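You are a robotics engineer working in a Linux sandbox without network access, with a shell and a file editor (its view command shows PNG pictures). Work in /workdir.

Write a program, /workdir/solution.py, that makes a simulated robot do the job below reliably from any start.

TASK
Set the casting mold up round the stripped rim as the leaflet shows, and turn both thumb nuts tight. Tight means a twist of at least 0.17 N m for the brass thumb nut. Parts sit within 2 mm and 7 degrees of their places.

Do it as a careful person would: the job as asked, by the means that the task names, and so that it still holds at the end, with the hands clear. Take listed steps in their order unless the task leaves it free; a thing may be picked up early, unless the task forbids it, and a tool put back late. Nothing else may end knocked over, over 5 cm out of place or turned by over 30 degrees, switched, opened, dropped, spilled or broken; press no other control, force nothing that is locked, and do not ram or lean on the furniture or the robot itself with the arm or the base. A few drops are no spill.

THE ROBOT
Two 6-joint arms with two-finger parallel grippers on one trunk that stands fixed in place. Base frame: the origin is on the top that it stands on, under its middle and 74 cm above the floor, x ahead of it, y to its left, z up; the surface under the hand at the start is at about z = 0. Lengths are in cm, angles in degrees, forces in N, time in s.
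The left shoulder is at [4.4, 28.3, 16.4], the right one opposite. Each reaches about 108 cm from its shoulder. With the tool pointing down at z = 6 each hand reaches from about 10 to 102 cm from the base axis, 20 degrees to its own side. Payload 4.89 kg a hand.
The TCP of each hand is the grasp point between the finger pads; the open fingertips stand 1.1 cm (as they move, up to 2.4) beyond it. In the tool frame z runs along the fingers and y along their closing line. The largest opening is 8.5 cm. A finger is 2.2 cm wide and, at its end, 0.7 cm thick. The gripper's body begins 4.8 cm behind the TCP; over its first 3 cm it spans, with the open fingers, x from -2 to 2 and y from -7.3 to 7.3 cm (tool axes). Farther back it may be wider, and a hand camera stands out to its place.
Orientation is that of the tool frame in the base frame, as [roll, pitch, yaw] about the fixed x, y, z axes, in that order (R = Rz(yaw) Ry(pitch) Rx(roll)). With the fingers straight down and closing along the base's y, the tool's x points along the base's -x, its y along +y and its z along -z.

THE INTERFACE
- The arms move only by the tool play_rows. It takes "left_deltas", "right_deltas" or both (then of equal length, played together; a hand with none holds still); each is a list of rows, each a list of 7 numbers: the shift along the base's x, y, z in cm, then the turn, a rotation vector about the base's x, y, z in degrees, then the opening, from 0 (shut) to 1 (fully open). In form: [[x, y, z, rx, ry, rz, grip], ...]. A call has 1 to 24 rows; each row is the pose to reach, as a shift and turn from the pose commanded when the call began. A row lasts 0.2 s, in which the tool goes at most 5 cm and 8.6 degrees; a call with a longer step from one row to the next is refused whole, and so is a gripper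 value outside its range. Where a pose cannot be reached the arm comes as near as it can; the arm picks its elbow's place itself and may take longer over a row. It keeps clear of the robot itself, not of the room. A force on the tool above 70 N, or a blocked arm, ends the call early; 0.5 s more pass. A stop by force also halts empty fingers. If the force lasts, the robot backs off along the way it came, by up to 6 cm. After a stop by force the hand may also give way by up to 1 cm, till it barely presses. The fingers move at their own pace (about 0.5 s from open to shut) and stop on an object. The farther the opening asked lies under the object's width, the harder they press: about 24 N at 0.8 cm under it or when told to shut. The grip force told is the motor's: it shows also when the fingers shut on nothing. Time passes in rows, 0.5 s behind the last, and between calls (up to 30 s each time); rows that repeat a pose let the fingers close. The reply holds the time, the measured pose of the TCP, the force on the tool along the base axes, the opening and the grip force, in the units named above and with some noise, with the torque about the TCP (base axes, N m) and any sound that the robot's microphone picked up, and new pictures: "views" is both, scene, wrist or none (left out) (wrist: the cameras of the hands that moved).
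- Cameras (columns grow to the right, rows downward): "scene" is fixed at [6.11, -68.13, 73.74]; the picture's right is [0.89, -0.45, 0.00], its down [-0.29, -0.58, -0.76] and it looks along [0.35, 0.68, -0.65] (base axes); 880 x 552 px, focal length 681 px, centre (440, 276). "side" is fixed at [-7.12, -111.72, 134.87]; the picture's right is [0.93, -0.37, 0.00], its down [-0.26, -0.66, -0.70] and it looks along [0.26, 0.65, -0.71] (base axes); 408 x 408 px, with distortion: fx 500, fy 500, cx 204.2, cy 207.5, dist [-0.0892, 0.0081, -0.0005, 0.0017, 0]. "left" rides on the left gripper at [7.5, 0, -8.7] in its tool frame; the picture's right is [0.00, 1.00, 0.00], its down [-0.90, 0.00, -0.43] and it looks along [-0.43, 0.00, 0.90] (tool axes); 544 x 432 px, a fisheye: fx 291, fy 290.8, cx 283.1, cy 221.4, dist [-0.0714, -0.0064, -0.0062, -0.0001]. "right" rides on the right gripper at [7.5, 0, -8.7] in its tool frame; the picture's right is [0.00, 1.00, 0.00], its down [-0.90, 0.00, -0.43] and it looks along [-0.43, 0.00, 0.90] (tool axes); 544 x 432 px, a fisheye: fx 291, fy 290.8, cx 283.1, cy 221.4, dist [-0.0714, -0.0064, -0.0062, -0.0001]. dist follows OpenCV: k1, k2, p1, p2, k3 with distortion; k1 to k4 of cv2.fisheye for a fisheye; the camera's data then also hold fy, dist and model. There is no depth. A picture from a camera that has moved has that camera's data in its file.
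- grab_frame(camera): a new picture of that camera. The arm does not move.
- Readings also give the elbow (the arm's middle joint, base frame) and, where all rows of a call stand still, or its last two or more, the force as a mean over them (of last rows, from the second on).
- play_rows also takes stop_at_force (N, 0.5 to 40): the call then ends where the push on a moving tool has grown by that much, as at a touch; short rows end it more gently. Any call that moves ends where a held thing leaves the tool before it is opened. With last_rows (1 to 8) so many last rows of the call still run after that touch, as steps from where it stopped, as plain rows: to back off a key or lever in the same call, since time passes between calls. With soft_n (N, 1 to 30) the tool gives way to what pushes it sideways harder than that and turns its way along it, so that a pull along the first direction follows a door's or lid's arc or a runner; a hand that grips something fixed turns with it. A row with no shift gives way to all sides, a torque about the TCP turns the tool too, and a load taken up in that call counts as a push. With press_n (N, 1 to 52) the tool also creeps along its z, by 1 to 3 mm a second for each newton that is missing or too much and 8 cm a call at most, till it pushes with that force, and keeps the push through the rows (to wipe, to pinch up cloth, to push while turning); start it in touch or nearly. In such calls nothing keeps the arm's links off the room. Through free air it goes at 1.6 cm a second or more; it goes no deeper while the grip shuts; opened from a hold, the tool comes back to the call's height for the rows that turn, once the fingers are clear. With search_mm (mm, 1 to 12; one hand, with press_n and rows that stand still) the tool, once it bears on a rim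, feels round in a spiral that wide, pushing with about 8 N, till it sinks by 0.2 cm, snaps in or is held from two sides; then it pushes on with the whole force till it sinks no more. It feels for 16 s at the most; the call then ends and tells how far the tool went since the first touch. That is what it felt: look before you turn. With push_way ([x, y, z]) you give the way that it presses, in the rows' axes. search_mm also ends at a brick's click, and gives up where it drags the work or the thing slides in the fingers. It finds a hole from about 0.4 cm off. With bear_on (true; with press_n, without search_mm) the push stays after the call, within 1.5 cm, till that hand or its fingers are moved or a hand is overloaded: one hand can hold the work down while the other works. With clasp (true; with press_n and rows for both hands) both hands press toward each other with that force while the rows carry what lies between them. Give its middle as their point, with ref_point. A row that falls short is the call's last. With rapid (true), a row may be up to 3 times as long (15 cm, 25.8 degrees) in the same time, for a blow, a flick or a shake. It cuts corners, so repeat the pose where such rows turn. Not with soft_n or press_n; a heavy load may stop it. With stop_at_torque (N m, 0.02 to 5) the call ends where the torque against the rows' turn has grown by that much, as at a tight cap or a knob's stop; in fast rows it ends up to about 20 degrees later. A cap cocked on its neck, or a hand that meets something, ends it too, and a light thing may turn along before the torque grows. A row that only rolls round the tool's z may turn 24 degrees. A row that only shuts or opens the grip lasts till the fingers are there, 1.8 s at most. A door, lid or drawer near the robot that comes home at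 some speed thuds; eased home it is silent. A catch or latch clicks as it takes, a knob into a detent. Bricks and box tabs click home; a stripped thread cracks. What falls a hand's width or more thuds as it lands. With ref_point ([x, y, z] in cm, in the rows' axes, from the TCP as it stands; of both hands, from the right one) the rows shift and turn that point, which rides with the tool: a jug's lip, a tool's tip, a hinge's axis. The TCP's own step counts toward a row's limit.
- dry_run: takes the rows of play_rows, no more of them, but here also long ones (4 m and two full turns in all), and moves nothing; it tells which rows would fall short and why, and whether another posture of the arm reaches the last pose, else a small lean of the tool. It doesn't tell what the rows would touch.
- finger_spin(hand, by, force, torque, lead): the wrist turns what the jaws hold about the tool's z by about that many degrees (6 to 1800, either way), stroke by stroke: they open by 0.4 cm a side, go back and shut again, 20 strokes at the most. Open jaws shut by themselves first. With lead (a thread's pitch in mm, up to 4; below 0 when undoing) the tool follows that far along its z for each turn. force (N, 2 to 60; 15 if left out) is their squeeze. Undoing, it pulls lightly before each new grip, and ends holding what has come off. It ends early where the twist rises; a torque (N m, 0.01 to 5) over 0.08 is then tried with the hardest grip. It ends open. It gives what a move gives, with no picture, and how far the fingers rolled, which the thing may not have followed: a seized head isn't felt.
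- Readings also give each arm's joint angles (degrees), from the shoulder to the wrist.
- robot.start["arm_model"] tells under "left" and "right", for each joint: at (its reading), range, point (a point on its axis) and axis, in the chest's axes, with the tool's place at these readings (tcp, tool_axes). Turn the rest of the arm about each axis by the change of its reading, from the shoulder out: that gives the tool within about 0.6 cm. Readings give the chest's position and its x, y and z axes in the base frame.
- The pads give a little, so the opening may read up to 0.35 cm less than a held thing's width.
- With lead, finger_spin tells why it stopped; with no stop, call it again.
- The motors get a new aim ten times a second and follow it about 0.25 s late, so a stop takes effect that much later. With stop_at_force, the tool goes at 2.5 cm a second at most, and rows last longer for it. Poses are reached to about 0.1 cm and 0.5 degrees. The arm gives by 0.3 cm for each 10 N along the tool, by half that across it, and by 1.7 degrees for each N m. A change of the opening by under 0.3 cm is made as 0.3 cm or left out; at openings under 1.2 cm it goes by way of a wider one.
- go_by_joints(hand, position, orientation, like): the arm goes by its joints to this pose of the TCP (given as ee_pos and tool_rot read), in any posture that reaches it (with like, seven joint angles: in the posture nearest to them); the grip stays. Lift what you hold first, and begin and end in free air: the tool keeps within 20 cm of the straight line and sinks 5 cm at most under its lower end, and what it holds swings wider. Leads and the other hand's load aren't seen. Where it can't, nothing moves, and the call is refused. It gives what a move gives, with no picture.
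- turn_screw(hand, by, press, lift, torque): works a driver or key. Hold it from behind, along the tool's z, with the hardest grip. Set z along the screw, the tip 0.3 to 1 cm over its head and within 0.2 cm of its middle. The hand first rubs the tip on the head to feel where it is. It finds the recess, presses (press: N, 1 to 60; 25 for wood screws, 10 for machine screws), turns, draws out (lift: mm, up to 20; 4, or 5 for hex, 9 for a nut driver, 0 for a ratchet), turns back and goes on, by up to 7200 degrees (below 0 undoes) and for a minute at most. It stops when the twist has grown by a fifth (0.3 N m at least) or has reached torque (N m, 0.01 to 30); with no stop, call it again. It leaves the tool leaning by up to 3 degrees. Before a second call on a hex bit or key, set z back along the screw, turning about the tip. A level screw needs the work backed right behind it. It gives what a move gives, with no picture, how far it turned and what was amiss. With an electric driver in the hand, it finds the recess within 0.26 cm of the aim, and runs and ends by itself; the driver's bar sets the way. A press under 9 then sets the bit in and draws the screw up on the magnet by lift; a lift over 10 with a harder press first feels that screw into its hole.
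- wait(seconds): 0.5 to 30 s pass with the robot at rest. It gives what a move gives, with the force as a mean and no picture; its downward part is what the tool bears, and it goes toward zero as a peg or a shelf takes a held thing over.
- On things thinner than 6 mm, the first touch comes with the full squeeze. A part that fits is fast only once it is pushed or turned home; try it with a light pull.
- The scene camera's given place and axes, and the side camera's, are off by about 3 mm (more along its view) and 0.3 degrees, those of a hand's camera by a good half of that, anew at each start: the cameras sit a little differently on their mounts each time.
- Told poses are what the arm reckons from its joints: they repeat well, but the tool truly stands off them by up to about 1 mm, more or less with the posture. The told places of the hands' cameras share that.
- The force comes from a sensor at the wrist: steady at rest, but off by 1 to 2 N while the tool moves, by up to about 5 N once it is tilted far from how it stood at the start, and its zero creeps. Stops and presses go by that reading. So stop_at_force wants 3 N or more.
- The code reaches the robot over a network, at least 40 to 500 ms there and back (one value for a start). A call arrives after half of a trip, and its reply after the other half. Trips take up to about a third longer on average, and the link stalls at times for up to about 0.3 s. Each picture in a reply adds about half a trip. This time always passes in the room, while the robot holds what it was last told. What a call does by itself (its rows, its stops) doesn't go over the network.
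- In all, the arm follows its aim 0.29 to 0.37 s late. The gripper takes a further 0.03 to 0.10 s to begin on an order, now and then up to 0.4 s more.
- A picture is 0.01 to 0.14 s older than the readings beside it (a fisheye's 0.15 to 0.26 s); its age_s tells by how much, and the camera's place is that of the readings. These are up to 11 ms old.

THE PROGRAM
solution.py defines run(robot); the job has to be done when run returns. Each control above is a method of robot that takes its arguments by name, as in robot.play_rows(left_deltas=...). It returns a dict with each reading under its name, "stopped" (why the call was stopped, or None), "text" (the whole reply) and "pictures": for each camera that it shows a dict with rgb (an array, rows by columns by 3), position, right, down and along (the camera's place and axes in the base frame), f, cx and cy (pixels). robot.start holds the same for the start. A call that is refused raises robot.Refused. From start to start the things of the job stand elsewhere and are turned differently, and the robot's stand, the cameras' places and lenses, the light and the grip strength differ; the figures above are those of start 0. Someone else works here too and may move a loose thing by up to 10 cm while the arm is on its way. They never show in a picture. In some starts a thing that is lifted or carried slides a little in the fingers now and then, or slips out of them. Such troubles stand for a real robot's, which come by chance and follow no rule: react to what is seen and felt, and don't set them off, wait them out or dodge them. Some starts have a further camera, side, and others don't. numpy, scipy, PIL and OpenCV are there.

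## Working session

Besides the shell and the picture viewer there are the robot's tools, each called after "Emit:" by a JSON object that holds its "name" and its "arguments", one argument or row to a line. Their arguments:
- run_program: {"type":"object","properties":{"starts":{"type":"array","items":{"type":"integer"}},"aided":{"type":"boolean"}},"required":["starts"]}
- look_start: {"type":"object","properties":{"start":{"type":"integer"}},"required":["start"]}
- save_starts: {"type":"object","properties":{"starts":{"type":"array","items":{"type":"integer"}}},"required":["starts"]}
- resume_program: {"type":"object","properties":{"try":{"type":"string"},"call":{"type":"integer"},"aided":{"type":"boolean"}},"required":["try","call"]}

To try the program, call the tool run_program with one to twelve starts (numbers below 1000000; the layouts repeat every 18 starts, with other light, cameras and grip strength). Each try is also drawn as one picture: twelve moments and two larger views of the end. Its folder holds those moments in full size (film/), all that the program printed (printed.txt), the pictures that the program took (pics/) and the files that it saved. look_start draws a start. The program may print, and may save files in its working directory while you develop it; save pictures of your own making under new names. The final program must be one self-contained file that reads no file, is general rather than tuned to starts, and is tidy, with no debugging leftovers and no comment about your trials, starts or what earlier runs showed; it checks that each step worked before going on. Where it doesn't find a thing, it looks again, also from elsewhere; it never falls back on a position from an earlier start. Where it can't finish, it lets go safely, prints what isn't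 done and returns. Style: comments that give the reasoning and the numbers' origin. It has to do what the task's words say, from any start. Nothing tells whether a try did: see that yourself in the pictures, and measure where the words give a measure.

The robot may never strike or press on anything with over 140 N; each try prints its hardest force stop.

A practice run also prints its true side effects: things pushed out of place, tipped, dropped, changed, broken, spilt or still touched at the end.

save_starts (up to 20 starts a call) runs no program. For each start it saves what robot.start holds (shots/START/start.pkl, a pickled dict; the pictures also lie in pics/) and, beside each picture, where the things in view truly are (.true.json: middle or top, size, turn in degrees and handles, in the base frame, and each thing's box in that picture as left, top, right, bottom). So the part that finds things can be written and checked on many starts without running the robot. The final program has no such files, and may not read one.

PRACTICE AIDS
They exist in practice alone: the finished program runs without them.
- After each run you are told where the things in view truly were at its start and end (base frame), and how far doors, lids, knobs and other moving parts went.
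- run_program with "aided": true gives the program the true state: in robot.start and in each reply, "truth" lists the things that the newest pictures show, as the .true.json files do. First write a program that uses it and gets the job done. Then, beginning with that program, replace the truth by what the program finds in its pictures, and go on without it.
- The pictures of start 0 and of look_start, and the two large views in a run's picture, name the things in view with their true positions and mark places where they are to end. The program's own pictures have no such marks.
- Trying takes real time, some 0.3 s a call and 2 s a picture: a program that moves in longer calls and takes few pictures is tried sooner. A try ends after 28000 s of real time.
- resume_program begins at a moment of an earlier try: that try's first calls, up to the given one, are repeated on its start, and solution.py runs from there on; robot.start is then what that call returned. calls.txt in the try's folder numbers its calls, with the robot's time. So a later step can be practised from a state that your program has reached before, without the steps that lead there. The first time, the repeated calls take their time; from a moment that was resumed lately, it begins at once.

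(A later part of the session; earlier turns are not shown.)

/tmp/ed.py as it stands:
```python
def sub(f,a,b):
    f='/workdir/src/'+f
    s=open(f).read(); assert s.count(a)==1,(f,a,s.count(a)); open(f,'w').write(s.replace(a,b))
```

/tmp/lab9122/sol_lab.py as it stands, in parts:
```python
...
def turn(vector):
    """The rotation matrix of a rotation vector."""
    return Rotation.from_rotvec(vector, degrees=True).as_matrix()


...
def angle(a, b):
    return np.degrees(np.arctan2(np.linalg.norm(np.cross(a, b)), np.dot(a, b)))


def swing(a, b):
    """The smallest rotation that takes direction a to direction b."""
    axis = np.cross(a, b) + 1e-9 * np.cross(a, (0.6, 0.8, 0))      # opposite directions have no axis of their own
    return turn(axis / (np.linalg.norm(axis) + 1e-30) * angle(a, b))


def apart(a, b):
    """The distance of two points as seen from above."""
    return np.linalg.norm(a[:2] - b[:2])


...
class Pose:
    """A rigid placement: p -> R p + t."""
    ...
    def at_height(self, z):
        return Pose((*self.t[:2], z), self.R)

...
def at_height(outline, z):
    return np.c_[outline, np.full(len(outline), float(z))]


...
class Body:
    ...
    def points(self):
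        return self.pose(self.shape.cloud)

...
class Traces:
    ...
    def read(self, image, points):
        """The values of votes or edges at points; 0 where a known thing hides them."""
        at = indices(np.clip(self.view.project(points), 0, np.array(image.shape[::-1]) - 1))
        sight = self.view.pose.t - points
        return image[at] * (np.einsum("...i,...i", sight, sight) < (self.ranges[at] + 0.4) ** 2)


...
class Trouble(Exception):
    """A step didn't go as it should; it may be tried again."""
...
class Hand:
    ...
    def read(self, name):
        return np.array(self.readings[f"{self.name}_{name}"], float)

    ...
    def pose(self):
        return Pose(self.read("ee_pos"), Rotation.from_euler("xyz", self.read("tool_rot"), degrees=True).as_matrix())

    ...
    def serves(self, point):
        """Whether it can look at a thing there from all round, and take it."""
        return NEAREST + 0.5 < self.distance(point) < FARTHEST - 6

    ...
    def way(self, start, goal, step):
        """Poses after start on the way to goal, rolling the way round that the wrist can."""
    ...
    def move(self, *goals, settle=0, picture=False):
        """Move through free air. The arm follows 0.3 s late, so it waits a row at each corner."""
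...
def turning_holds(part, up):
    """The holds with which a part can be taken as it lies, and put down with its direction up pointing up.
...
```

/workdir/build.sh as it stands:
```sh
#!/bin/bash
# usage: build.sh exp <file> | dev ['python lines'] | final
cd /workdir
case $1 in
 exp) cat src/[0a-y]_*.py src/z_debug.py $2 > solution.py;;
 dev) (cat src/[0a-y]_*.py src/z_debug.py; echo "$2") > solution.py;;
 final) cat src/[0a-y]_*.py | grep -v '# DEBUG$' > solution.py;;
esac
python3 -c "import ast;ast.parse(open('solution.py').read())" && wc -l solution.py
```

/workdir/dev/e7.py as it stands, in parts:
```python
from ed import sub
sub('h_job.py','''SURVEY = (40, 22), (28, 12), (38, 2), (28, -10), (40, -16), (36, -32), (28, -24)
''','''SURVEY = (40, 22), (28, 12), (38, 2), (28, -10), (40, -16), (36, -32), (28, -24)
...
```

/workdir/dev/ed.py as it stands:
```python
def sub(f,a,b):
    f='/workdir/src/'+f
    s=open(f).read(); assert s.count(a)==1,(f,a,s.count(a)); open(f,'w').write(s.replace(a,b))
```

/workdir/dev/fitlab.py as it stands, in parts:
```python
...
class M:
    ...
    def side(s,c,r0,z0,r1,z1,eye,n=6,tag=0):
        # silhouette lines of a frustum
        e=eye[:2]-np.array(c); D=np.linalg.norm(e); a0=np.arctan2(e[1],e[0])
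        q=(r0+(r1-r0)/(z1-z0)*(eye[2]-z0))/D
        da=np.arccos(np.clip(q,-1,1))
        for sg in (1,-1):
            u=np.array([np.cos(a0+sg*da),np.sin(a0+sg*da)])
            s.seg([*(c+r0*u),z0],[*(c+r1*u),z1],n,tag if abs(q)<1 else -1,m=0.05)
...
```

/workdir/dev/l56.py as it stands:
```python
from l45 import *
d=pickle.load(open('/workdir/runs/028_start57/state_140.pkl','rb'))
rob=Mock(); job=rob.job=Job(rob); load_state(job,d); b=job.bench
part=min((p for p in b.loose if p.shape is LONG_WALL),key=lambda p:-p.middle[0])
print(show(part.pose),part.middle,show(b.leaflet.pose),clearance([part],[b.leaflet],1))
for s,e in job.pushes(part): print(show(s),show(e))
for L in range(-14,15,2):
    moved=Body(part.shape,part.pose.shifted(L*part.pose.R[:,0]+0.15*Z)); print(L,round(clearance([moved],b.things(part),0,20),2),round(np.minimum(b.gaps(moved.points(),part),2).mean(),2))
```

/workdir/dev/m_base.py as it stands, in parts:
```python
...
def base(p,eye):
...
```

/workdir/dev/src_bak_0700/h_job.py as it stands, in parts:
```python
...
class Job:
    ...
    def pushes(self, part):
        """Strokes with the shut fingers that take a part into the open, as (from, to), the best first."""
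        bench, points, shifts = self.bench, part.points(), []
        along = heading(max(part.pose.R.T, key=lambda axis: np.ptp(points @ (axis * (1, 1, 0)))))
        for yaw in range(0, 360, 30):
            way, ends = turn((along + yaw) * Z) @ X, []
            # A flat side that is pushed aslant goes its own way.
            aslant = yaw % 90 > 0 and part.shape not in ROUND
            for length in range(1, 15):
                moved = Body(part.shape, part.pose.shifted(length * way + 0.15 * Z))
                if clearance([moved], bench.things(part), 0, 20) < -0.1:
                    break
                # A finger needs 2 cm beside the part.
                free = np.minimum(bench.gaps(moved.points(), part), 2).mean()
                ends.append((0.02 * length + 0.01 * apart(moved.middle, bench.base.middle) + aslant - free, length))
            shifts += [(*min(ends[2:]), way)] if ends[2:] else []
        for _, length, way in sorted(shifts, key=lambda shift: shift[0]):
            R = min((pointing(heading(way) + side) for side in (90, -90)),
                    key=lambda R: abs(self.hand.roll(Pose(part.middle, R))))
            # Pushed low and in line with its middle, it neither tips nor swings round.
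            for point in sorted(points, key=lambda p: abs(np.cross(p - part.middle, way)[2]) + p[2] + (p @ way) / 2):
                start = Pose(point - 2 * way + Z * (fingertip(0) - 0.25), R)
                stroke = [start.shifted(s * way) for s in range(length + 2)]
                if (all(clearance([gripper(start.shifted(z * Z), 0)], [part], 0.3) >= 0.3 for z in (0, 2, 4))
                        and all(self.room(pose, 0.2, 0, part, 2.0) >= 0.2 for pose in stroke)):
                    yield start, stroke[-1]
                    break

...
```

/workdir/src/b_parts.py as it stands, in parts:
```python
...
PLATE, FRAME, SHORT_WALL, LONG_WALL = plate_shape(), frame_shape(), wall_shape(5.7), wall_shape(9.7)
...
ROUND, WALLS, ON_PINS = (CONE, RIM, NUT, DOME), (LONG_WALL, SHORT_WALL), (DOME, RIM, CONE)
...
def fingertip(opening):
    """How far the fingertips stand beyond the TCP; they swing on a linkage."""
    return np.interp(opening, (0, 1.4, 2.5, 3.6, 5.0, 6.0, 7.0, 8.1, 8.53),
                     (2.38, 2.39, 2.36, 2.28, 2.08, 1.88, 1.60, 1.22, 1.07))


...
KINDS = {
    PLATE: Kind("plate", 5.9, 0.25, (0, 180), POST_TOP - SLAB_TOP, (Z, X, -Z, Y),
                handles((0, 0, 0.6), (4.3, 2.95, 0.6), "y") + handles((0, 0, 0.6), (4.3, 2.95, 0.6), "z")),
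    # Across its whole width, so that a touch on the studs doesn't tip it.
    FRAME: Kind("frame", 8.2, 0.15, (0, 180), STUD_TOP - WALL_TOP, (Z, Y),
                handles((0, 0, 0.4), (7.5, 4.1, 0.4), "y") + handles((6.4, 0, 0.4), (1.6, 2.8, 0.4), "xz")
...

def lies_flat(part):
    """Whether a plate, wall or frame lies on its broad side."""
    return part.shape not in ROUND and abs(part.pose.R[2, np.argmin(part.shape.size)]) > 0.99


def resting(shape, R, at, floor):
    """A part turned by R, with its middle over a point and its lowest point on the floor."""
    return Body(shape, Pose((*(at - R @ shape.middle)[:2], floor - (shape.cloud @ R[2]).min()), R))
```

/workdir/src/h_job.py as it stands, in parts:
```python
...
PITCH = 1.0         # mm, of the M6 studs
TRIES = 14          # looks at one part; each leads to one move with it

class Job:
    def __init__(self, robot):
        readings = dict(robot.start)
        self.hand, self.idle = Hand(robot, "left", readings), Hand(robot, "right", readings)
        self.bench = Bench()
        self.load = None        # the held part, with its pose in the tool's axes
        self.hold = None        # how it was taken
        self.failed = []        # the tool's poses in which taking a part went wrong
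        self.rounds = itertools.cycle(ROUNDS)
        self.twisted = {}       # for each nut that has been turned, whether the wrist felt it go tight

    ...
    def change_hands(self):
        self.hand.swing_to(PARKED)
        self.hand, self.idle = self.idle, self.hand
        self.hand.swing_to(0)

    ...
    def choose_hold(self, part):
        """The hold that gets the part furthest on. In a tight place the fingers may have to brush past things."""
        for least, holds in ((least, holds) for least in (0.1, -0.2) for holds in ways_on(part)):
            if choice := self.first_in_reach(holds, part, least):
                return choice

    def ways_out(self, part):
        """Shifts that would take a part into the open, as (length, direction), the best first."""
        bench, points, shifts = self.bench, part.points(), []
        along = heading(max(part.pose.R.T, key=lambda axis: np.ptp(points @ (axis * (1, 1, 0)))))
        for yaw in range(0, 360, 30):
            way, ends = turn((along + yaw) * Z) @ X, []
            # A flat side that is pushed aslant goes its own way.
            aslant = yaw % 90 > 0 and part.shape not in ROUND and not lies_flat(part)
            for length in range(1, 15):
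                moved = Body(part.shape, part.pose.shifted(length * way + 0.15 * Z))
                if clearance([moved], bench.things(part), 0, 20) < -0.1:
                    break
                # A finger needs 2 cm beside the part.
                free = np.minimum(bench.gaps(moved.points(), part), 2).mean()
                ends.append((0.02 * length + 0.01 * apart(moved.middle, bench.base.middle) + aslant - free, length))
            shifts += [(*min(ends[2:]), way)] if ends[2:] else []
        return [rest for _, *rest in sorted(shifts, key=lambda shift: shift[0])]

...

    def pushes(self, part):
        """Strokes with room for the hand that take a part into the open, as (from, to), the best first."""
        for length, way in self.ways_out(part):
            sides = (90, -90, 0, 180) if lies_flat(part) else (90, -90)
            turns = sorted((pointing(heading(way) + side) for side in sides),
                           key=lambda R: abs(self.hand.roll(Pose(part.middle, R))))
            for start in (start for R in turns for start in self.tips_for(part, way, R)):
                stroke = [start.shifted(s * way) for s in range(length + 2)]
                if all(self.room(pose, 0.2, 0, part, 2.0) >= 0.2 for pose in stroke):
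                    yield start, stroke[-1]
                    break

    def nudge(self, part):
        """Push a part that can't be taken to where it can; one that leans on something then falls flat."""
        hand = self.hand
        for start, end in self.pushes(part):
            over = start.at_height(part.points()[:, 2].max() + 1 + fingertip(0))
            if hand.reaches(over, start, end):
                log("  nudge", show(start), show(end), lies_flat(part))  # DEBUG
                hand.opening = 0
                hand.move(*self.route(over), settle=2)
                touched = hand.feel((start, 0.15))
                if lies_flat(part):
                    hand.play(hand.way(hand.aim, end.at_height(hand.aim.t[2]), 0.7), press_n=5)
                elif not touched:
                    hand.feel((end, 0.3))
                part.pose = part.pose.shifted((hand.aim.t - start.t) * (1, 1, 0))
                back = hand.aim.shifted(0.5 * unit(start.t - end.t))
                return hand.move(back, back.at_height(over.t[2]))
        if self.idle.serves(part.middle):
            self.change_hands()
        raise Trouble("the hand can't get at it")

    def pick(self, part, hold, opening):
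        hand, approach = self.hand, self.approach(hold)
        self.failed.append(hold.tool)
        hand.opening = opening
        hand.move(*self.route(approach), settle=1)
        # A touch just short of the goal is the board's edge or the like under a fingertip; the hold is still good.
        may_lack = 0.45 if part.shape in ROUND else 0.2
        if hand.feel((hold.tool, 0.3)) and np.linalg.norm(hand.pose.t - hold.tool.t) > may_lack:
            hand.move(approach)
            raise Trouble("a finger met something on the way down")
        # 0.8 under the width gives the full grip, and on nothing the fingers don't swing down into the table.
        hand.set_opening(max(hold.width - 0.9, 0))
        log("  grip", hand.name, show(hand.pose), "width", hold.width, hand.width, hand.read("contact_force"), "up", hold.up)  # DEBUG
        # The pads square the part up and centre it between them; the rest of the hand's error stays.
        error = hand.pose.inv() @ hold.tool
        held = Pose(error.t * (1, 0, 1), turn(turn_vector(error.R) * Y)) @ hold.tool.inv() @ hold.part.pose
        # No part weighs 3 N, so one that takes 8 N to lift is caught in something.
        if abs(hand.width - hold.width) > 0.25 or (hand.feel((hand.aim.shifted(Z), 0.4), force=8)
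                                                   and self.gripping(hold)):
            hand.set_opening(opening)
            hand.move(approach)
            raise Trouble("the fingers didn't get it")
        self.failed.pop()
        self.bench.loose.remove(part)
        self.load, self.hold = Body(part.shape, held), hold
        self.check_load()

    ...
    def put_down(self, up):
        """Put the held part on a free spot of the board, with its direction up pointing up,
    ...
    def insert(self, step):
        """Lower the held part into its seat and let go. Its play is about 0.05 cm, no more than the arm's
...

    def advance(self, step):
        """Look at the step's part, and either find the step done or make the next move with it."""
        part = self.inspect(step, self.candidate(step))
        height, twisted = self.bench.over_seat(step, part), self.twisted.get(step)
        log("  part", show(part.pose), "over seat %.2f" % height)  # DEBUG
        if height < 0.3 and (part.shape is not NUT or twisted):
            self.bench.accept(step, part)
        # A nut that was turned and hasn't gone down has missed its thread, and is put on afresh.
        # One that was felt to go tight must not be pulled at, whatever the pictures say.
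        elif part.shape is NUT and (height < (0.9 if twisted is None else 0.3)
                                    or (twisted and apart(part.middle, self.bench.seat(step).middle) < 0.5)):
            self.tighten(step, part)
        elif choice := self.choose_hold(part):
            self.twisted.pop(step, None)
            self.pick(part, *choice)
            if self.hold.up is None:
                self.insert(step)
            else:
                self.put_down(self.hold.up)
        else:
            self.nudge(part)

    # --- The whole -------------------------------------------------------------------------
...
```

```bash
cd /workdir && cut -c1-200 runs/029_start57/log.txt | head -60; grep -v "views" runs/029_start57/trace.txt | cut -c1-280 | head -40
```

```text
== 7 long wall clock None view 0 cpu 1
  find 1 LONG_WALL guesses 40 ['1.22/0.73free t95', '1.22/0.73free t85', '1.21/0.72free t95']
  find 4 LONG_WALL guesses 39 ['1.20/0.67 t90', '1.19/0.60 t90', '1.19/0.61 t90']
  part (51.23 3.97 0.75 | -89.9 -0.0 89.7) over seat inf
  nudge (49.20 3.94 3.09 | -180.0 0.0 -120.3) (45.75 5.96 3.09 | -180.0 0.0 -120.3) True
== 7 long wall clock 1015.8 view 6 cpu 32
  find 7 LONG_WALL guesses 41 ['1.28/0.69 t90', '1.28/0.69 t90', '1.28/0.69 t90']
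  find 10 LONG_WALL guesses 2 ['1.36/0.77 t90', '1.26/0.77free t91']
  part (51.46 2.47 0.87 | -90.0 -0.0 89.0) over seat inf
  nudge (49.43 2.47 3.20 | 180.0 0.0 149.0) (46.00 4.53 3.20 | 180.0 0.0 149.0) True
== 7 long wall clock 1066.0 view 12 cpu 53
  find 13 LONG_WALL guesses 41 ['1.25/0.66 t90', '1.25/0.66 t90', '1.25/0.66 t90']
  find 16 LONG_WALL guesses 39 ['1.28/0.69 t90', '1.28/0.69 t90', '1.28/0.69 t90']
  part (51.47 2.48 0.91 | -90.0 0.0 89.0) over seat inf
  nudge (49.44 2.48 3.24 | 180.0 0.0 149.0) (46.01 4.54 3.24 | 180.0 0.0 149.0) True
== 7 long wall clock 1121.4 view 18 cpu 81
  find 19 LONG_WALL guesses 38 ['1.22/0.63 t90', '1.22/0.63 t90', '1.22/0.63 t90']
  find 22 LONG_WALL guesses 2 ['1.29/0.70 t90', '1.25/0.76free t84']
  part (47.48 2.49 0.92 | 90.0 0.0 89.0) over seat inf
long wall: the hand can't get at it
== 7 long wall clock 1180.7 view 24 cpu 103
  find 25 LONG_WALL guesses 2 ['1.39/0.80 t90']
  part (47.50 2.45 0.92 | 90.0 -0.0 89.1) over seat inf
long wall: the hand can't get at it
== 7 long wall clock 1224.2 view 27 cpu 116
  find 28 LONG_WALL guesses 2 ['1.30/0.70 t90', '1.19/0.71free t84']
  part (47.48 2.46 0.89 | 90.0 0.0 89.0) over seat inf
long wall: the hand can't get at it
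== 7 long wall clock 1266.2 view 30 cpu 127
bench base (38.22 -9.07 0.59 | -0.1 -0.0 -90.0) stand (30.18 17.42 0.61 | 0.0 -0.0 90.0) leaflet (51.80 -8.40 0.60 | 0.0 0.0 0.0) board x 17.6
   LONG_WALL 35.4 17.5; LONG_WALL 31.9 17.4; FRAME 32.9 -34.6; NUT 27.0 -23.0; NUT 20.5 -9.1
  find 38 LONG_WALL guesses 42 ['1.30/0.81free t79', '1.30/0.82free t101', '1.29/0.80free t74']
  find 41 LONG_WALL guesses 2 ['1.33/0.74 t90', '1.19/0.70free t84']
  part (47.53 2.41 0.89 | 90.0 -0.0 89.3) over seat inf
  nudge (50.05 1.91 3.22 | 180.0 0.0 149.3) (47.50 -2.39 3.22 | 180.0 0.0 149.3) True
== 7 long wall clock 1347.0 view 43 cpu 156
  find 44 LONG_WALL guesses 43 ['1.33/0.85free t99', '1.33/0.85free t100', '1.33/0.85free t100']
  find 47 LONG_WALL guesses 40 ['1.26/0.78free t109', '1.25/0.77free t108', '1.25/0.76free t82']
  part (51.72 2.42 2.42 | -109.6 0.0 89.2) over seat inf
  nudge (49.64 -4.40 3.57 | -180.0 0.0 179.2) (49.84 10.60 3.57 | -180.0 0.0 179.2) False
== 7 long wall clock 1404.5 view 49 cpu 173
  find 50 LONG_WALL guesses 33 ['1.21/0.73free t103', '1.20/0.73free t77', '1.20/0.73free t77']
  find 53 LONG_WALL guesses 43 ['1.23/0.75free t110', '1.23/0.75free t110', '1.23/0.75free t110']
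  part (51.72 2.39 2.32 | -109.9 0.0 89.3) over seat inf
  nudge (49.65 -4.43 3.47 | 180.0 0.0 179.3) (49.84 10.57 3.47 | 180.0 0.0 179.3) False
== 7 long wall clock 1461.4 view 55 cpu 190
  find 56 LONG_WALL guesses 41 ['1.26/0.78free t76', '1.26/0.78free t77', '1.25/0.78free t77']
  find 59 LONG_WALL guesses 32 ['1.23/0.75free t99', '1.23/0.75free t99', '1.23/0.75free t109']
  part (51.83 2.45 1.97 | 98.9 -0.0 -90.8) over seat inf
  nudge (49.61 -4.37 3.51 | 180.0 0.0 179.2) (49.81 10.63 3.51 | 180.0 0.0 179.2) False
== 7 long wall clock 1516.1 view 61 cpu 210
  find 62 LONG_WALL guesses 43 ['1.27/0.79free t103', '1.24/0.75free t77', '1.24/0.75free t76']
  find 65 LONG_WALL guesses 39 ['1.25/0.77free t102', '1.25/0.76free t102', '1.25/0.76free t103']
  part (51.84 2.41 1.91 | -100.8 -0.2 89.2) over seat inf
  nudge (49.64 -4.40 3.37 | 180.0 0.0 179.2) (49.83 10.59 3.37 | 180.0 0.0 179.2) False
== 7 long wall clock 1573.5 view 67 cpu 228
  find 68 LONG_WALL guesses 39 ['1.23/0.76free t105', '1.22/0.76free t105', '1.22/0.76free t105']
  find 71 LONG_WALL guesses 34 ['1.26/0.67 t90', '1.26/0.67 t90', '1.26/0.67 t90']
  part (47.43 2.62 0.84 | 90.0 -0.0 89.2) over seat inf
  nudge (49.95 2.12 3.17 | 180.0 0.0 149.2) (47.39 -2.18 3.17 | 180.0 0.0 149.2) True
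7 1009.3 right play_rows {'right_deltas': 15} (49.21 3.93 4.40 | 179.7 0.0 -120.2) 0.0 [-1.3  0.4 -0.1] []
8 1012.0 right play_rows {'right_deltas': 10, 'stop_at_force': 4} (49.19 3.92 3.49 | 179.7 0.0 -120.2) 0.0 [-0.9  0.4  0.6] ["stopped in row 9 (right hand): the force on the tool changed by as much as was asked; the commanded pose now lies on the row's line, as far along as the t
9 1014.2 right play_rows {'right_deltas': 6, 'press_n': 5} (45.74 5.95 3.12 | -179.8 0.0 -120.3) 0.0 [-0.5 -0.1 -0.2] []
10 1015.8 right play_rows {'right_deltas': 3} (46.20 5.71 4.46 | -179.9 0.0 -120.3) 0.0 [-0.9 -0.3 -0.5] []
17 1059.4 right play_rows {'right_deltas': 15} (49.44 2.47 4.50 | -179.8 -0.4 149.0) 0.0 [-1.3  0.4 -0.1] []
18 1062.2 right play_rows {'right_deltas': 10, 'stop_at_force': 4} (49.46 2.51 3.50 | -179.8 -0.4 149.0) 0.0 [-1.3  0.5  0.3] ["stopped in row 10 (right hand): the force on the tool changed by as much as was asked; the commanded pose now lies on the row's line, as far along as th
19 1064.4 right play_rows {'right_deltas': 6, 'press_n': 5} (46.11 4.44 3.47 | -179.9 0.3 148.9) 0.0 [ 1.2 -2.6  5.1] []
20 1066.0 right play_rows {'right_deltas': 3} (46.39 4.23 4.32 | -179.9 -0.1 148.9) 0.0 [-0.7  0.1 -0.3] []
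27 1115.0 right play_rows {'right_deltas': 7} (49.43 2.45 4.50 | -179.9 -0.4 149.0) 0.0 [-0.8  0.2 -0.4] []
28 1117.7 right play_rows {'right_deltas': 10, 'stop_at_force': 4} (49.45 2.49 3.49 | -179.9 -0.4 149.0) 0.0 [-1.   0.1  0.6] ["stopped in row 9 (right hand): the force on the tool changed by as much as was asked; the commanded pose now lies on the row's line, as far along as the
29 1119.8 right play_rows {'right_deltas': 6, 'press_n': 5} (45.94 4.52 3.29 | -179.9 0.1 148.9) 0.0 [-2.3  0.2  1.1] []
30 1121.4 right play_rows {'right_deltas': 3} (46.39 4.28 4.50 | 180.0 0.0 148.9) 0.0 [-1.4  0.5 -0.3] []
37 1166.5 right play_rows {'right_deltas': 22} (49.19 -53.09 33.92 | 180.0 0.0 165.7) 8.51 [-1.   0.  -0.7] []
38 1171.8 right play_rows {'right_deltas': 22} (-5.97 -85.09 33.93 | 179.9 0.0 74.8) 8.51 [-1.   0.  -0.2] []
39 1173.4 right play_rows {'right_deltas': 2} (-13.41 -83.66 33.93 | 179.8 0.0 65.2) 8.51 [-1.2  0.4  0.2] []
40 1178.7 left play_rows {'left_deltas': 22} (47.30 60.32 34.03 | 179.7 -0.2 -155.9) 8.51 [-0.1  0.1  0. ] []
41 1180.7 left play_rows {'left_deltas': 5} (51.99 41.88 34.02 | 179.7 -0.5 -180.0) 8.51 [-0.5 -0.4 -0.6] []
42 1181.8 left play_rows {'left_deltas': 1} (51.99 41.92 34.01 | 179.9 -0.5 -179.9) 8.51 [-0.5  0.  -0.5] []
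46 1209.8 left play_rows {'left_deltas': 22} (49.13 53.04 33.98 | 179.9 -0.4 -165.5) 8.51 [ 0.1 -0.7  0.2] []
47 1215.3 left play_rows {'left_deltas': 22} (-5.96 85.04 33.99 | 180.0 -0.1 -74.5) 8.51 [-0.7 -0.6 -0.4] []
48 1216.8 left play_rows {'left_deltas': 2} (-13.47 83.60 33.99 | 179.9 -0.5 -64.9) 8.51 [-0.5 -1.1 -0.5] []
49 1222.2 right play_rows {'right_deltas': 22} (47.34 -60.42 33.99 | -179.8 0.3 156.3) 8.51 [-1.6 -0.1 -0.6] []
50 1224.2 right play_rows {'right_deltas': 5} (52.08 -42.02 33.93 | -179.9 -0.1 -179.7) 8.51 [-1.1 -0.1 -0.1] []
51 1225.4 right play_rows {'right_deltas': 1} (52.08 -42.03 33.94 | 179.9 0.0 -179.8) 8.51 [-1.2  0.1 -0.1] []
55 1251.8 right play_rows {'right_deltas': 22} (50.10 -49.46 33.95 | 179.9 0.0 170.6) 8.51 [-1.1  0.2 -0.6] []
56 1257.2 right play_rows {'right_deltas': 22} (-2.17 -85.79 33.94 | 179.6 0.0 79.7) 8.51 [-1.3  0.  -0.2] []
57 1258.9 right play_rows {'right_deltas': 3} (-13.44 -83.66 33.97 | 179.7 0.1 65.2) 8.51 [-1.1 -0.2  0.2] []
58 1264.3 left play_rows {'left_deltas': 22} (47.27 60.34 34.00 | 179.7 -0.5 -156.3) 8.51 [-0.2 -0.1 -0.2] []
59 1266.2 left play_rows {'left_deltas': 5} (51.97 41.88 34.03 | 179.6 -0.4 180.0) 8.51 [-0.4  0.6 -0.7] []
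60 1267.4 left play_rows {'left_deltas': 1} (51.97 41.91 34.02 | 179.7 -0.3 -179.9) 8.51 [-0.2  0.4 -0.6] []
61 1268.6 left play_rows {'left_deltas': 1} (51.97 41.91 34.02 | 179.7 -0.3 -179.9) 8.51 [-0.2  0.2 -0.8] []
75 1339.9 left play_rows {'left_deltas': 11} (50.10 1.85 4.54 | -179.9 -0.4 149.2) 0.0 [ 0.3 -0.5  0.1] []
76 1342.8 left play_rows {'left_deltas': 10, 'stop_at_force': 4} (50.08 1.84 3.45 | -179.9 -0.4 149.2) 0.0 [-1.1  0.2  0.5] ["stopped in row 10 (left hand): the force on the tool changed by as much as was asked; the commanded pose now lies on the row's line, as far along as the t
77 1345.4 left play_rows {'left_deltas': 8, 'press_n': 5} (47.57 -2.32 3.45 | 179.7 -0.2 149.3) 0.0 [0.1 3.5 5. ] []
78 1347.0 left play_rows {'left_deltas': 3} (47.80 -1.96 4.28 | -179.9 -0.1 149.2) 0.0 [-0.8  0.1 -0.7] []
85 1385.3 left play_rows {'left_deltas': 6} (49.68 -4.42 5.96 | -179.8 0.1 179.3) 0.0 [-0.6  0.6 -0.3] []
86 1389.8 left play_rows {'left_deltas': 18, 'stop_at_force': 4} (49.65 -4.39 3.58 | -179.8 0.1 179.3) 0.0 [-0.4 -0.2 -0.6] []
87 1395.2 left play_rows {'left_deltas': 22, 'stop_at_force': 4} (49.76 2.22 3.55 | -179.7 0.1 179.3) 0.0 [-0.6 -1.3 -0.4] []
88 1400.6 left play_rows {'left_deltas': 22, 'stop_at_force': 4} (49.83 8.84 3.51 | -179.7 0.1 179.3) 0.0 [-0.2  0.   0.1] []
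89 1403.0 left play_rows {'left_deltas': 7, 'stop_at_force': 4} (49.88 10.64 3.52 | -179.8 0.1 179.3) 0.0 [-0.4 -0.1 -0.4] []
```

```bash
cd /workdir && python3 - <<'P'
import sys; sys.path.insert(0,'dev')
from ed import sub
s=open('src/h_job.py').read(); o=open('dev/src_bak_0700/h_job.py').read()
cut=lambda s:(s.index('    def ways_out(self, part):' if 'ways_out' in s else '    def pushes(self, part):'), s.index('    def pick(self, part, hold, opening):'))
a,b=cut(s); c,d=cut(o)
open('src/h_job.py','w').write(s[:a]+o[c:d]+s[b:])
sub('b_parts.py','''def lies_flat(part):
    """Whether a plate, wall or frame lies on its broad side."""
    return part.shape not in ROUND and abs(part.pose.R[2, np.argmin(part.shape.size)]) > 0.99


''','')
sub('h_job.py','''            # A flat side that is pushed aslant goes its own way.
            aslant = yaw % 90 > 0 and part.shape not in ROUND
''','''            # A flat side that is pushed aslant swings round, so that has to gain more room to be worth it.
            aslant = 0.3 * (yaw % 90 > 0 and part.shape not in ROUND)
''')
sub('h_job.py','''            for point in sorted(points, key=lambda p: abs(np.cross(p - part.middle, way)[2]) + p[2] + (p @ way) / 2):
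                start = Pose(point - 2 * way + Z * (fingertip(0) - 0.25), R)
                stroke''','''            spots = sorted(points, key=lambda p: abs(np.cross(p - part.middle, way)[2]) + p[2] + (p @ way) / 2)
            for point, z in ((p, z) for p in spots for z in (points[:, 2].min() + 0.2, p[2] - 0.25)):
                start = Pose(point - 2 * way, R).at_height(z + fingertip(0))
                stroke''')
P
cd dev && python3 l56.py | head -8; sed -n 60,100p l45.py
```

```text
(46.82 0.78 0.88 | 90.0 0.0 89.7) [49.02089854  0.77005846  0.87390217] (51.20 -9.40 0.60 | 0.0 0.0 0.0) -0.021639915542636556
(49.43 -5.81 3.26 | -180.0 0.0 -150.3) (46.96 -1.47 3.26 | -180.0 0.0 -150.3)
(49.51 7.35 3.25 | 180.0 0.0 149.7) (46.98 3.03 3.25 | 180.0 0.0 149.7)
(48.98 -6.08 3.20 | -180.0 0.0 179.7) (49.07 8.92 3.20 | -180.0 0.0 179.7)
(49.06 7.62 3.20 | 180.0 0.0 179.7) (49.04 3.62 3.20 | 180.0 0.0 179.7)
-14 0 1.28
-12 0 1.27
-10 0 1.27
                    if not ps: raise Trouble('123456789stuck')
                    a,e=ps[0]; print('   nudge',part.middle.round(1),show(part.pose),'from',a.t.round(1),'heading %.0f length %.0f'%(heading(e.t-a.t),np.linalg.norm(e.t-a.t)),'t %.1f'%(time.time()-t0)); chain+='N'; break
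                hold,opening=choice
                if hold.up is None: chain+='B'; break
                chain+=str([tuple(u) for u in KINDS[shape].ups].index(tuple(hold.up)))
                rob.width=hold.width; job.pick(part,hold,opening); job.put_down(hold.up); rob.width=0; part=b.loose[-1]; part.pose=part.pose.shifted(0.3*Z)
            except Trouble as e: chain+='!'+str(e)[9:14]; break
        res.append(chain)
        if chain[-1] not in 'BN': print('   fail',chain,first.middle.round(1),show(first.pose),flush=True)
    print(step,KINDS[shape].name,mode,collections.Counter(res).most_common(),flush=True)
```

```bash
cd /workdir && ./build.sh dev 'CONFIG.update(state="/workdir/runs/028_start57/state_131.pkl",last=8,limit=1600)'
```

```text
2052 solution.py
```

Emit:
{"name": "resume_program", "arguments": {
  "try": "028_start57",
  "call": 449,
  "aided": true
}}

```text
start 57: the program ran to its end; ended at 1504 s after 228 calls; force stops 0; side effects: none; picture: runs/030_start57/film.png
truly, at the start (base frame, cm): green pattern plate middle [44.3, 9.5, 1.5], turned -90.0 degrees; stripped master rim middle [16.9, 17.9, 1.3], turned -137.0 degrees; red pouring cone middle [27.2, -8.4, 2.2], turned -134.0 degrees; yellow register dome middle [35.5, 7.5, 1.4], turned 52.0 degrees; yellow register dome middle [16.0, 0.3, 0.8], turned -99.0 degrees; long mold wall middle [32.0, 17.5, 3.2], turned -90.0 degrees; short mold wall middle [25.2, 17.5, 3.2], turned -90.0 degrees; long mold wall middle [35.4, 17.5, 3.2], turned -90.0 degrees; short mold wall middle [28.6, 17.5, 3.2], turned -90.0 degrees; black clamp frame middle [33.0, -34.6, 1.0], turned -61.0 degrees; brass thumb nut middle [20.6, -9.0, 1.3], turned -157.0 degrees; brass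 thumb nut middle [27.1, -22.9, 1.3], turned -3.0 degrees; casting mold leaflet middle [60.9, -9.0, 13.9], turned -90.0 degrees; blue project board middle [44.8, -9.0, 0.3], turned -90.0 degrees; mold base middle [38.3, -9.0, 4.4], turned -90.0 degrees; shipping label middle [25.5, -53.0, 7.5], turned -90.0 degrees
truly, at the end (base frame, cm): green pattern plate middle [38.4, -9.0, 2.7], turned -90.0 degrees; stripped master rim middle [38.4, -8.7, 3.9], turned 125.0 degrees; red pouring cone middle [38.4, -12.2, 4.6], turned -74.0 degrees; yellow register dome middle [40.2, -5.9, 3.8], turned -170.0 degrees; yellow register dome middle [36.6, -5.8, 3.8], turned -165.0 degrees; long mold wall middle [32.0, 17.5, 3.2], turned -90.0 degrees; short mold wall middle [38.3, -14.3, 4.0], turned 0.0 degrees; long mold wall middle [48.8, 7.8, 0.9], turned 85.0 degrees; short mold wall middle [38.3, -3.7, 4.0], turned 0.0 degrees; black clamp frame middle [33.0, -34.6, 1.0], turned -61.0 degrees; brass thumb nut middle [20.6, -9.0, 1.3], turned -157.0 degrees; brass thumb nut middle [27.1, -22.9, 1.3], turned -3.0 degrees; teal club t-shirt middle [30.3, 43.8, 4.0], its own corners (two of the hem, then the upper outer ends) [[16.9, 48.5, 0.2], [30.5, 45.9, 0.1], [21.9, 36.4, 0.3], [23.5, 52.0, 0.1]], the middle of its top edge [44.4, 43.2, 0.9], 13% lying open; shipping label middle [25.5, -53.0, 7.5], turned -90.0 degrees; label feeder middle [28.1, -53.0, 3.8], turned -90.0 degrees; casting mold leaflet middle [61.2, -9.2, 13.9], turned -91.0 degrees
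long wall: a finger met something on the way down
long wall: a finger met something on the way down
long wall: a finger met something on the way down
long wall: the fingers didn't get it
long wall: a finger met something on the way down
long wall: a finger met something on the way down
long wall: a finger met something on the way down
long wall: the fingers didn't get it
long wall: a finger met something on the way down
long wall: a finger met something on the way down
long wall: a finger met something on the way down
Not done: long wall, long wall, frame, nut, nut
```

```bash
cd /workdir && cut -c1-200 runs/030_start57/log.txt | head -60
```

```text
== 7 long wall clock None view 0 cpu 0
  find 1 LONG_WALL guesses 42 ['1.21/0.72free t95', '1.21/0.72free t85', '1.20/0.71free t95']
  find 4 LONG_WALL guesses 54 ['1.20/0.61 t90', '1.20/0.61 t90', '1.20/0.61 t90']
  part (51.16 2.60 0.89 | -90.0 0.0 89.9) over seat inf
  nudge (49.39 -3.97 3.27 | -180.0 0.0 -150.1) (46.90 0.36 3.27 | -180.0 0.0 -150.1)
== 7 long wall clock 1010.8 view 6 cpu 28
  find 7 LONG_WALL guesses 12 ['1.32/0.72 t90', '1.32/0.72 t90', '1.32/0.72 t90']
  part (51.17 2.68 0.86 | -89.9 -0.0 89.8) over seat inf
  nudge (49.40 -3.90 3.24 | -180.0 0.0 -150.2) (46.92 0.44 3.24 | -180.0 0.0 -150.2)
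== 7 long wall clock 1043.5 view 9 cpu 42
  find 10 LONG_WALL guesses 12 ['1.58/0.98 t90', '1.58/0.98 t90', '1.58/0.98 t90']
  part (46.65 4.11 0.82 | -90.1 0.0 -90.5) over seat inf
  nudge (49.24 -2.50 3.20 | -180.0 0.0 -150.5) (46.78 1.85 3.20 | -180.0 0.0 -150.5)
== 7 long wall clock 1078.5 view 12 cpu 57
  find 13 LONG_WALL guesses 8 ['1.44/0.85 t90', '1.44/0.85 t90', '1.44/0.85 t90']
  part (46.46 7.82 0.89 | -89.9 0.0 -94.8) over seat inf
long wall: a finger met something on the way down
== 7 long wall clock 1107.5 view 15 cpu 71
  find 16 LONG_WALL guesses 2 ['1.44/0.85 t90', '1.33/0.84free t90']
  part (46.47 7.81 0.90 | -90.0 0.0 -94.8) over seat inf
long wall: a finger met something on the way down
== 7 long wall clock 1141.6 view 18 cpu 84
  find 19 LONG_WALL guesses 2 ['1.48/0.89 t90', '1.45/0.96free t89']
  part (46.48 7.84 0.92 | -89.9 0.0 -94.8) over seat inf
long wall: a finger met something on the way down
== 7 long wall clock 1171.2 view 21 cpu 96
bench base (38.22 -9.07 0.57 | -0.1 -0.1 -90.3) stand (30.30 17.50 0.57 | 0.0 -0.1 89.8) leaflet (51.40 -8.80 0.60 | 0.0 0.0 -2.0) board x 17.8
   LONG_WALL 32.0 17.4; FRAME 32.8 -34.7; LONG_WALL 48.7 7.5 t90; NUT 20.6 -9.0; NUT 27.0 -22.9
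  find 29 LONG_WALL guesses 2 ['1.45/0.86 t90', '1.43/0.94free t91']
  part (50.86 7.45 0.94 | 90.1 0.0 -94.9) over seat inf
  grip right (48.27 2.66 3.57 | -179.8 35.5 -94.7) width 4.4 3.53 [-2.   0.1  3.9] up [1. 0. 0.]
long wall: the fingers didn't get it
== 7 long wall clock 1233.9 view 31 cpu 111
  find 32 LONG_WALL guesses 2 ['1.48/0.88 t90', '1.37/0.88free t91']
  part (50.90 7.48 0.92 | 90.0 0.0 -94.8) over seat inf
long wall: a finger met something on the way down
== 7 long wall clock 1258.7 view 34 cpu 118
  find 35 LONG_WALL guesses 2 ['1.45/0.86 t90', '1.34/0.85free t90']
  part (50.89 7.50 0.89 | 90.0 0.0 -94.8) over seat inf
long wall: a finger met something on the way down
== 7 long wall clock 1284.4 view 37 cpu 124
bench base (38.23 -9.08 0.59 | 0.0 -0.1 -90.2) stand (30.30 17.47 0.60 | -0.1 -0.1 89.7) leaflet (51.60 -9.00 0.60 | 0.0 0.0 -2.0) board x 17.8
   LONG_WALL 32.0 17.4; FRAME 32.8 -34.7; LONG_WALL 48.6 7.6 t91; NUT 27.0 -22.9; NUT 20.6 -9.0
  find 45 LONG_WALL guesses 2 ['1.44/0.85 t90', '1.44/0.95free t91']
  part (50.89 7.55 0.90 | -90.0 -0.0 85.3) over seat inf
long wall: a finger met something on the way down
== 7 long wall clock 1343.7 view 47 cpu 140
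  find 48 LONG_WALL guesses 2 ['1.46/0.86 t90', '1.36/0.87free t92']
  part (50.91 7.51 0.88 | -90.0 -0.0 85.2) over seat inf
  grip right (48.36 3.61 3.59 | -179.7 35.3 -94.6) width 4.4 3.57 [-1.3  0.7  0.5] up [1. 0. 0.]
long wall: the fingers didn't get it
== 7 long wall clock 1368.2 view 50 cpu 142
  find 51 LONG_WALL guesses 2 ['1.46/0.87 t90', '1.35/0.85free t91']
  part (50.93 7.55 0.90 | -90.0 0.0 85.2) over seat inf
long wall: a finger met something on the way down
== 7 long wall clock 1389.4 view 53 cpu 143
bench base (38.24 -9.04 0.58 | -0.1 -0.0 -90.2) stand (30.29 17.51 0.59 | -0.0 -0.1 89.8) leaflet (51.60 -9.60 0.60 | 0.0 0.0 -2.0) board x 17.8
   LONG_WALL 35.4 17.4; LONG_WALL 32.0 17.5; FRAME 32.9 -34.6; NUT 20.6 -8.9; NUT 27.0 -22.9
  find 61 LONG_WALL guesses 41 ['1.39/0.90free t89', '1.39/0.90free t89', '1.38/0.90free t91']
  find 64 LONG_WALL guesses 2 ['1.46/0.87 t90', '1.37/0.87free t89']
```

```bash
cd /workdir && python3 - <<'P'
import sys; sys.path.insert(0,'dev')
from ed import sub
sub('h_job.py','''            # A flat side that is pushed aslant swings round, so that has to gain more room to be worth it.
            aslant = 0.3 * (yaw % 90 > 0 and part.shape not in ROUND)
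            for length in range(1, 15):
''','''            # A flat side that is pushed aslant goes its own way.
            aslant = yaw % 90 > 0 and part.shape not in ROUND
            # The longest stroke takes a wall from the middle of the leaflet's foot past its end.
            for length in range(1, 29):
''')
sub('h_job.py','''ends.append((0.02 * length + 0.01 * apart(moved.middle, bench.base.middle) + aslant - free, length))
''','''ends.append((0.01 * length + 0.005 * apart(moved.middle, bench.base.middle) + aslant - free, length))
                if free == 2 and length > 2:
                    break
''')
sub('h_job.py','''        """Push a part that can't be taken to where it can; one that leans on something then falls flat."""''',
'''        """Push a part into the open; one that leans on something then falls flat. False if there is no way to."""''')
sub('h_job.py','''                return hand.move(back, back.at_height(over.t[2]))
        if self.idle.serves(part.middle):
            self.change_hands()
        raise Trouble("the hand can't get at it")
''','''                hand.move(back, back.at_height(over.t[2]))
                self.misses = 0
                return True
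        return False
''')
sub('h_job.py','''        self.failed.append(hold.tool)
''','''        self.failed.append(hold.tool)
        self.misses += 1
''')
sub('h_job.py','''        self.failed.pop()
''','''        self.failed.pop()
        self.misses = 0
''')
sub('h_job.py','''        self.rounds = itertools''','''        self.misses = 0         # how often that has happened since a part was last moved
        self.rounds = itertools''')
sub('h_job.py','''        elif choice := self.choose_hold(part):
            self.twisted.pop(step, None)
            self.pick(part, *choice)
            if self.hold.up is None:
                self.insert(step)
            else:
                self.put_down(self.hold.up)
        else:
            self.nudge(part)
''','''        else:
            self.twisted.pop(step, None)
            self.bring(step, part)
''')
sub('h_job.py','''    def advance(self, step):
''','''    def bring(self, step, part):
        """Get a part into its seat, or nearer to that: turned over, or out of a place where it can't be taken."""
        choice = self.choose_hold(part)
        if (not choice or self.misses > 1) and self.nudge(part):
            return
        if not choice:
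            if self.idle.serves(part.middle):
                self.change_hands()
            raise Trouble("the hand can't get at it")
        self.pick(part, *choice)
        if self.hold.up is None:
            self.insert(step)
        else:
            self.put_down(self.hold.up)

    def advance(self, step):
''')
sub('h_job.py','TRIES = 14  ','TRIES = 20  ')
P
cat > dev/l57.py <<'P'
from l45 import *
for shape,up in ((LONG_WALL,X),(SHORT_WALL,Z),(FRAME,Z),(PLATE,X)):
    part=resting(shape,swing(Y,Z) if shape in WALLS else turn(180*X),np.array([30,0,0.]),0.6)
    hs=turning_holds(part,up); out=[]
    for h in hs[:400:2]:
        tip=h.tool(Z*fingertip(h.width-0.15)); low=tip[2]-abs(h.tool.R[2,0])*1.1
        out.append((round(h.drawback,2),round(angle(h.tool.R[:,2],-Z)),round(low-0.6,2)))
    print(KINDS[shape].name,len(hs),sorted(set(out))[:14],sorted(set(o[2] for o in out)))
P
cd dev; python3 l57.py; time python3 l56.py | head -6
```

```text
long wall 78 [(np.float64(-1.25), 35, np.float64(0.16)), (np.float64(-1.04), 45, np.float64(0.13)), (np.float64(-1.0), 35, np.float64(0.12)), (np.float64(-0.96), 35, np.float64(0.16)), (np.float64(-0.52), 35, np.float64(0.12)), (np.float64(-0.48), 35, np.float64(0.14)), (np.float64(-0.45), 45, np.float64(0.12)), (np.float64(-0.43), 50, np.float64(0.12)), (np.float64(-0.33), 45, np.float64(0.14)), (np.float64(-0.32), 50, np.float64(0.13)), (np.float64(-0.23), 35, np.float64(0.14)), (np.float64(-0.21), 45, np.float64(0.14)), (np.float64(-0.21), 45, np.float64(0.16)), (np.float64(-0.2), 50, np.float64(0.13))] [np.float64(0.12), np.float64(0.13), np.float64(0.14), np.float64(0.16)]
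short wall 108 [(np.float64(-1.07), 35, np.float64(0.14)), (np.float64(-1.07), 45, np.float64(0.13)), (np.float64(-1.05), 45, np.float64(0.15)), (np.float64(-1.05), 50, np.float64(0.12)), (np.float64(-1.05), 50, np.float64(0.16)), (np.float64(-1.04), 45, np.float64(0.12)), (np.float64(-1.02), 35, np.float64(0.12)), (np.float64(-1.01), 35, np.float64(0.14)), (np.float64(-1.0), 45, np.float64(0.12)), (np.float64(-1.0), 50, np.float64(0.12)), (np.float64(-1.0), 50, np.float64(0.13)), (np.float64(-1.0), 50, np.float64(0.15)), (np.float64(-0.95), 45, np.float64(0.15)), (np.float64(-0.93), 35, np.float64(0.12))] [np.float64(0.12), np.float64(0.13), np.float64(0.14), np.float64(0.15), np.float64(0.16), np.float64(0.17), np.float64(0.22)]
frame 1916 [(np.float64(-1.98), 0, np.float64(0.38)), (np.float64(-1.97), 0, np.float64(0.2)), (np.float64(-1.93), 0, np.float64(0.38)), (np.float64(-1.91), 0, np.float64(0.2)), (np.float64(-1.9), 10, np.float64(0.34)), (np.float64(-1.89), 10, np.float64(0.23)), (np.float64(-1.88), 10, np.float64(0.33)), (np.float64(-1.83), 10, np.float64(0.24)), (np.float64(-1.83), 20, np.float64(0.28)), (np.float64(-1.82), 10, np.float64(0.18)), (np.float64(-1.82), 20, np.float64(0.22)), (np.float64(-1.8), 0, np.float64(0.38)), (np.float64(-1.8), 20, np.float64(0.25)), (np.float64(-1.78), 0, np.float64(0.2))] [np.float64(0.13), np.float64(0.14), np.float64(0.15), np.float64(0.16), np.float64(0.17), np.float64(0.18), np.float64(0.19), np.float64(0.2), np.float64(0.21), np.float64(0.22), np.float64(0.23), np.float64(0.24), np.float64(0.25), np.float64(0.27), np.float64(0.28), np.float64(0.29), np.float64(0.3), np.float64(0.31), np.float64(0.32), np.float64(0.33), np.float64(0.34), np.float64(0.35), np.float64(0.36), np.float64(0.38), np.float64(0.4), np.float64(0.45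)]
plate 148 [(np.float64(-1.68), 35, np.float64(0.44)), (np.float64(-1.68), 35, np.float64(0.69)), (np.float64(-1.66), 35, np.float64(0.34)), (np.float64(-1.66), 35, np.float64(0.39)), (np.float64(-1.66), 45, np.float64(1.01)), (np.float64(-1.66), 45, np.float64(1.05)), (np.float64(-1.64), 35, np.float64(0.98)), (np.float64(-1.63), 35, np.float64(0.83)), (np.float64(-1.63), 50, np.float64(0.91)), (np.float64(-1.63), 50, np.float64(0.95)), (np.float64(-1.61), 45, np.float64(1.05)), (np.float64(-1.58), 35, np.float64(1.07)), (np.float64(-1.58), 45, np.float64(0.15)), (np.float64(-1.58), 45, np.float64(0.41))] [np.float64(0.13), np.float64(0.15), np.float64(0.19), np.float64(0.26), np.float64(0.34), np.float64(0.39), np.float64(0.4), np.float64(0.41), np.float64(0.42), np.float64(0.44), np.float64(0.54), np.float64(0.57), np.float64(0.64), np.float64(0.69), np.float64(0.7), np.float64(0.73), np.float64(0.78), np.float64(0.82), np.float64(0.83), np.float64(0.86), np.float64(0.91), np.float64(0.92), np.float64(0.95), np.float64(0.98), np.float64(0.99), np.float64(1.0), np.float64(1.01), np.float64(1.05), np.float64(1.07), np.float64(1.08), np.float64(1.09), np.float64(1.12), np.float64(1.21), np.float64(1.29), np.float64(1.37), np.float64(1.44), np.float64(1.45), np.float64(1.47)]
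(46.82 0.78 0.88 | 90.0 0.0 89.7) [49.02089854  0.77005846  0.87390217] (51.20 -9.40 0.60 | 0.0 0.0 0.0) -0.021639915542636556
(48.98 -6.08 3.20 | -180.0 0.0 179.7) (49.09 12.92 3.20 | -180.0 0.0 179.7)
(49.06 7.62 3.20 | 180.0 0.0 179.7) (49.04 3.62 3.20 | 180.0 0.0 179.7)
(49.43 -5.81 3.26 | -180.0 0.0 -150.3) (45.47 1.14 3.26 | -180.0 0.0 -150.3)
(49.51 7.35 3.25 | 180.0 0.0 149.7) (46.98 3.03 3.25 | 180.0 0.0 149.7)
-14 0 1.28
real	0m1.738s
user	0m1.702s
sys	0m0.033s
```

```bash
cd /workdir && ./build.sh dev 'CONFIG.update(state="/workdir/runs/028_start57/state_131.pkl",last=8,limit=1500)'
```

```text
2067 solution.py
```

Emit:
{"name": "resume_program", "arguments": {
  "try": "028_start57",
  "call": 449,
  "aided": true
}}

```text
start 57: the program ran to its end; ended at 1070 s after 41 calls; force stops 0; side effects: none; picture: runs/031_start57/film.png
truly, at the start (base frame, cm): green pattern plate middle [44.3, 9.5, 1.5], turned -90.0 degrees; stripped master rim middle [16.9, 17.9, 1.3], turned -137.0 degrees; red pouring cone middle [27.2, -8.4, 2.2], turned -134.0 degrees; yellow register dome middle [35.5, 7.5, 1.4], turned 52.0 degrees; yellow register dome middle [16.0, 0.3, 0.8], turned -99.0 degrees; long mold wall middle [32.0, 17.5, 3.2], turned -90.0 degrees; short mold wall middle [25.2, 17.5, 3.2], turned -90.0 degrees; long mold wall middle [35.4, 17.5, 3.2], turned -90.0 degrees; short mold wall middle [28.6, 17.5, 3.2], turned -90.0 degrees; black clamp frame middle [33.0, -34.6, 1.0], turned -61.0 degrees; brass thumb nut middle [20.6, -9.0, 1.3], turned -157.0 degrees; brass thumb nut middle [27.1, -22.9, 1.3], turned -3.0 degrees; casting mold leaflet middle [60.9, -9.0, 13.9], turned -90.0 degrees; blue project board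 middle [44.8, -9.0, 0.3], turned -90.0 degrees; mold base middle [38.3, -9.0, 4.4], turned -90.0 degrees; shipping label middle [25.5, -53.0, 7.5], turned -90.0 degrees
truly, at the end (base frame, cm): green pattern plate middle [38.4, -9.0, 2.7], turned -90.0 degrees; stripped master rim middle [38.4, -8.7, 3.9], turned 125.0 degrees; red pouring cone middle [38.4, -12.2, 4.6], turned -74.0 degrees; yellow register dome middle [40.1, -5.9, 3.8], turned -170.0 degrees; yellow register dome middle [36.6, -5.8, 3.8], turned -165.0 degrees; long mold wall middle [41.6, -9.0, 4.0], turned -90.0 degrees; short mold wall middle [38.3, -14.3, 4.0], turned 0.0 degrees; long mold wall middle [48.9, 18.2, 0.9], turned 90.0 degrees; short mold wall middle [38.3, -3.7, 4.0], turned 0.0 degrees; black clamp frame middle [33.0, -34.6, 1.0], turned -61.0 degrees; brass thumb nut middle [20.6, -9.0, 1.3], turned -157.0 degrees; brass thumb nut middle [27.1, -22.9, 1.3], turned -3.0 degrees; mold base middle [38.3, -9.0, 4.4], turned -90.0 degrees; blue project board middle [44.8, -9.0, 0.3], turned -90.0 degrees; casting mold leaflet middle [60.9, -9.0, 13.9], turned -90.0 degrees; slotted wall stand middle [30.3, 17.5, 1.3], turned -90.0 degrees
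STOPPED BY DEBUG LIMIT
```

```bash
cd /workdir && cut -c1-200 runs/031_start57/log.txt | head -60
```

```text
== 7 long wall clock None view 0 cpu 0
  find 1 LONG_WALL guesses 50 ['1.19/0.70free t85', '1.18/0.69free t85', '1.18/0.69free t85']
  find 4 LONG_WALL guesses 40 ['1.22/0.63 t90', '1.22/0.63 t90', '1.22/0.63 t90']
  part (51.17 2.60 0.88 | -90.0 0.0 90.0) over seat inf
  nudge (48.97 -4.25 3.21 | 180.0 0.0 180.0) (48.97 12.75 3.21 | 180.0 0.0 180.0)
== 7 long wall clock 1027.2 view 6 cpu 33
  find 7 LONG_WALL guesses 3 ['1.29/0.90 t0', '1.28/0.93free t1']
  part (31.96 17.52 0.95 | 0.0 0.0 89.7) over seat inf
  grip right (31.98 17.49 6.48 | 179.8 0.1 -90.4) width 0.5 0.49 [-1.1 -0.2  0. ] up None
  in hand 10 [ 0.01  0.02 -0.04] tilt 0.4 ['123/152', '119/144', '118/140', '120/151']
  base 10 (38.27 -8.98 0.63 | 0.0 0.0 -90.2) 0.85
  down [ 0.02 -0.03 -0.01] short 0.01 (41.63 -9.01 7.33 | 179.6 -0.3 -90.0)
== 7 long wall clock 1061.1 view 10 cpu 33
  base 11 (38.26 -9.00 0.61 | 0.0 -0.1 -90.2) 0.86
  find 11 LONG_WALL guesses 2 ['1.46/0.95 t1', '1.27/0.79 t4']
  part (41.49 -9.00 1.81 | -0.8 0.0 -90.3) over seat 0.00
STOPPED BY DEBUG LIMIT
```

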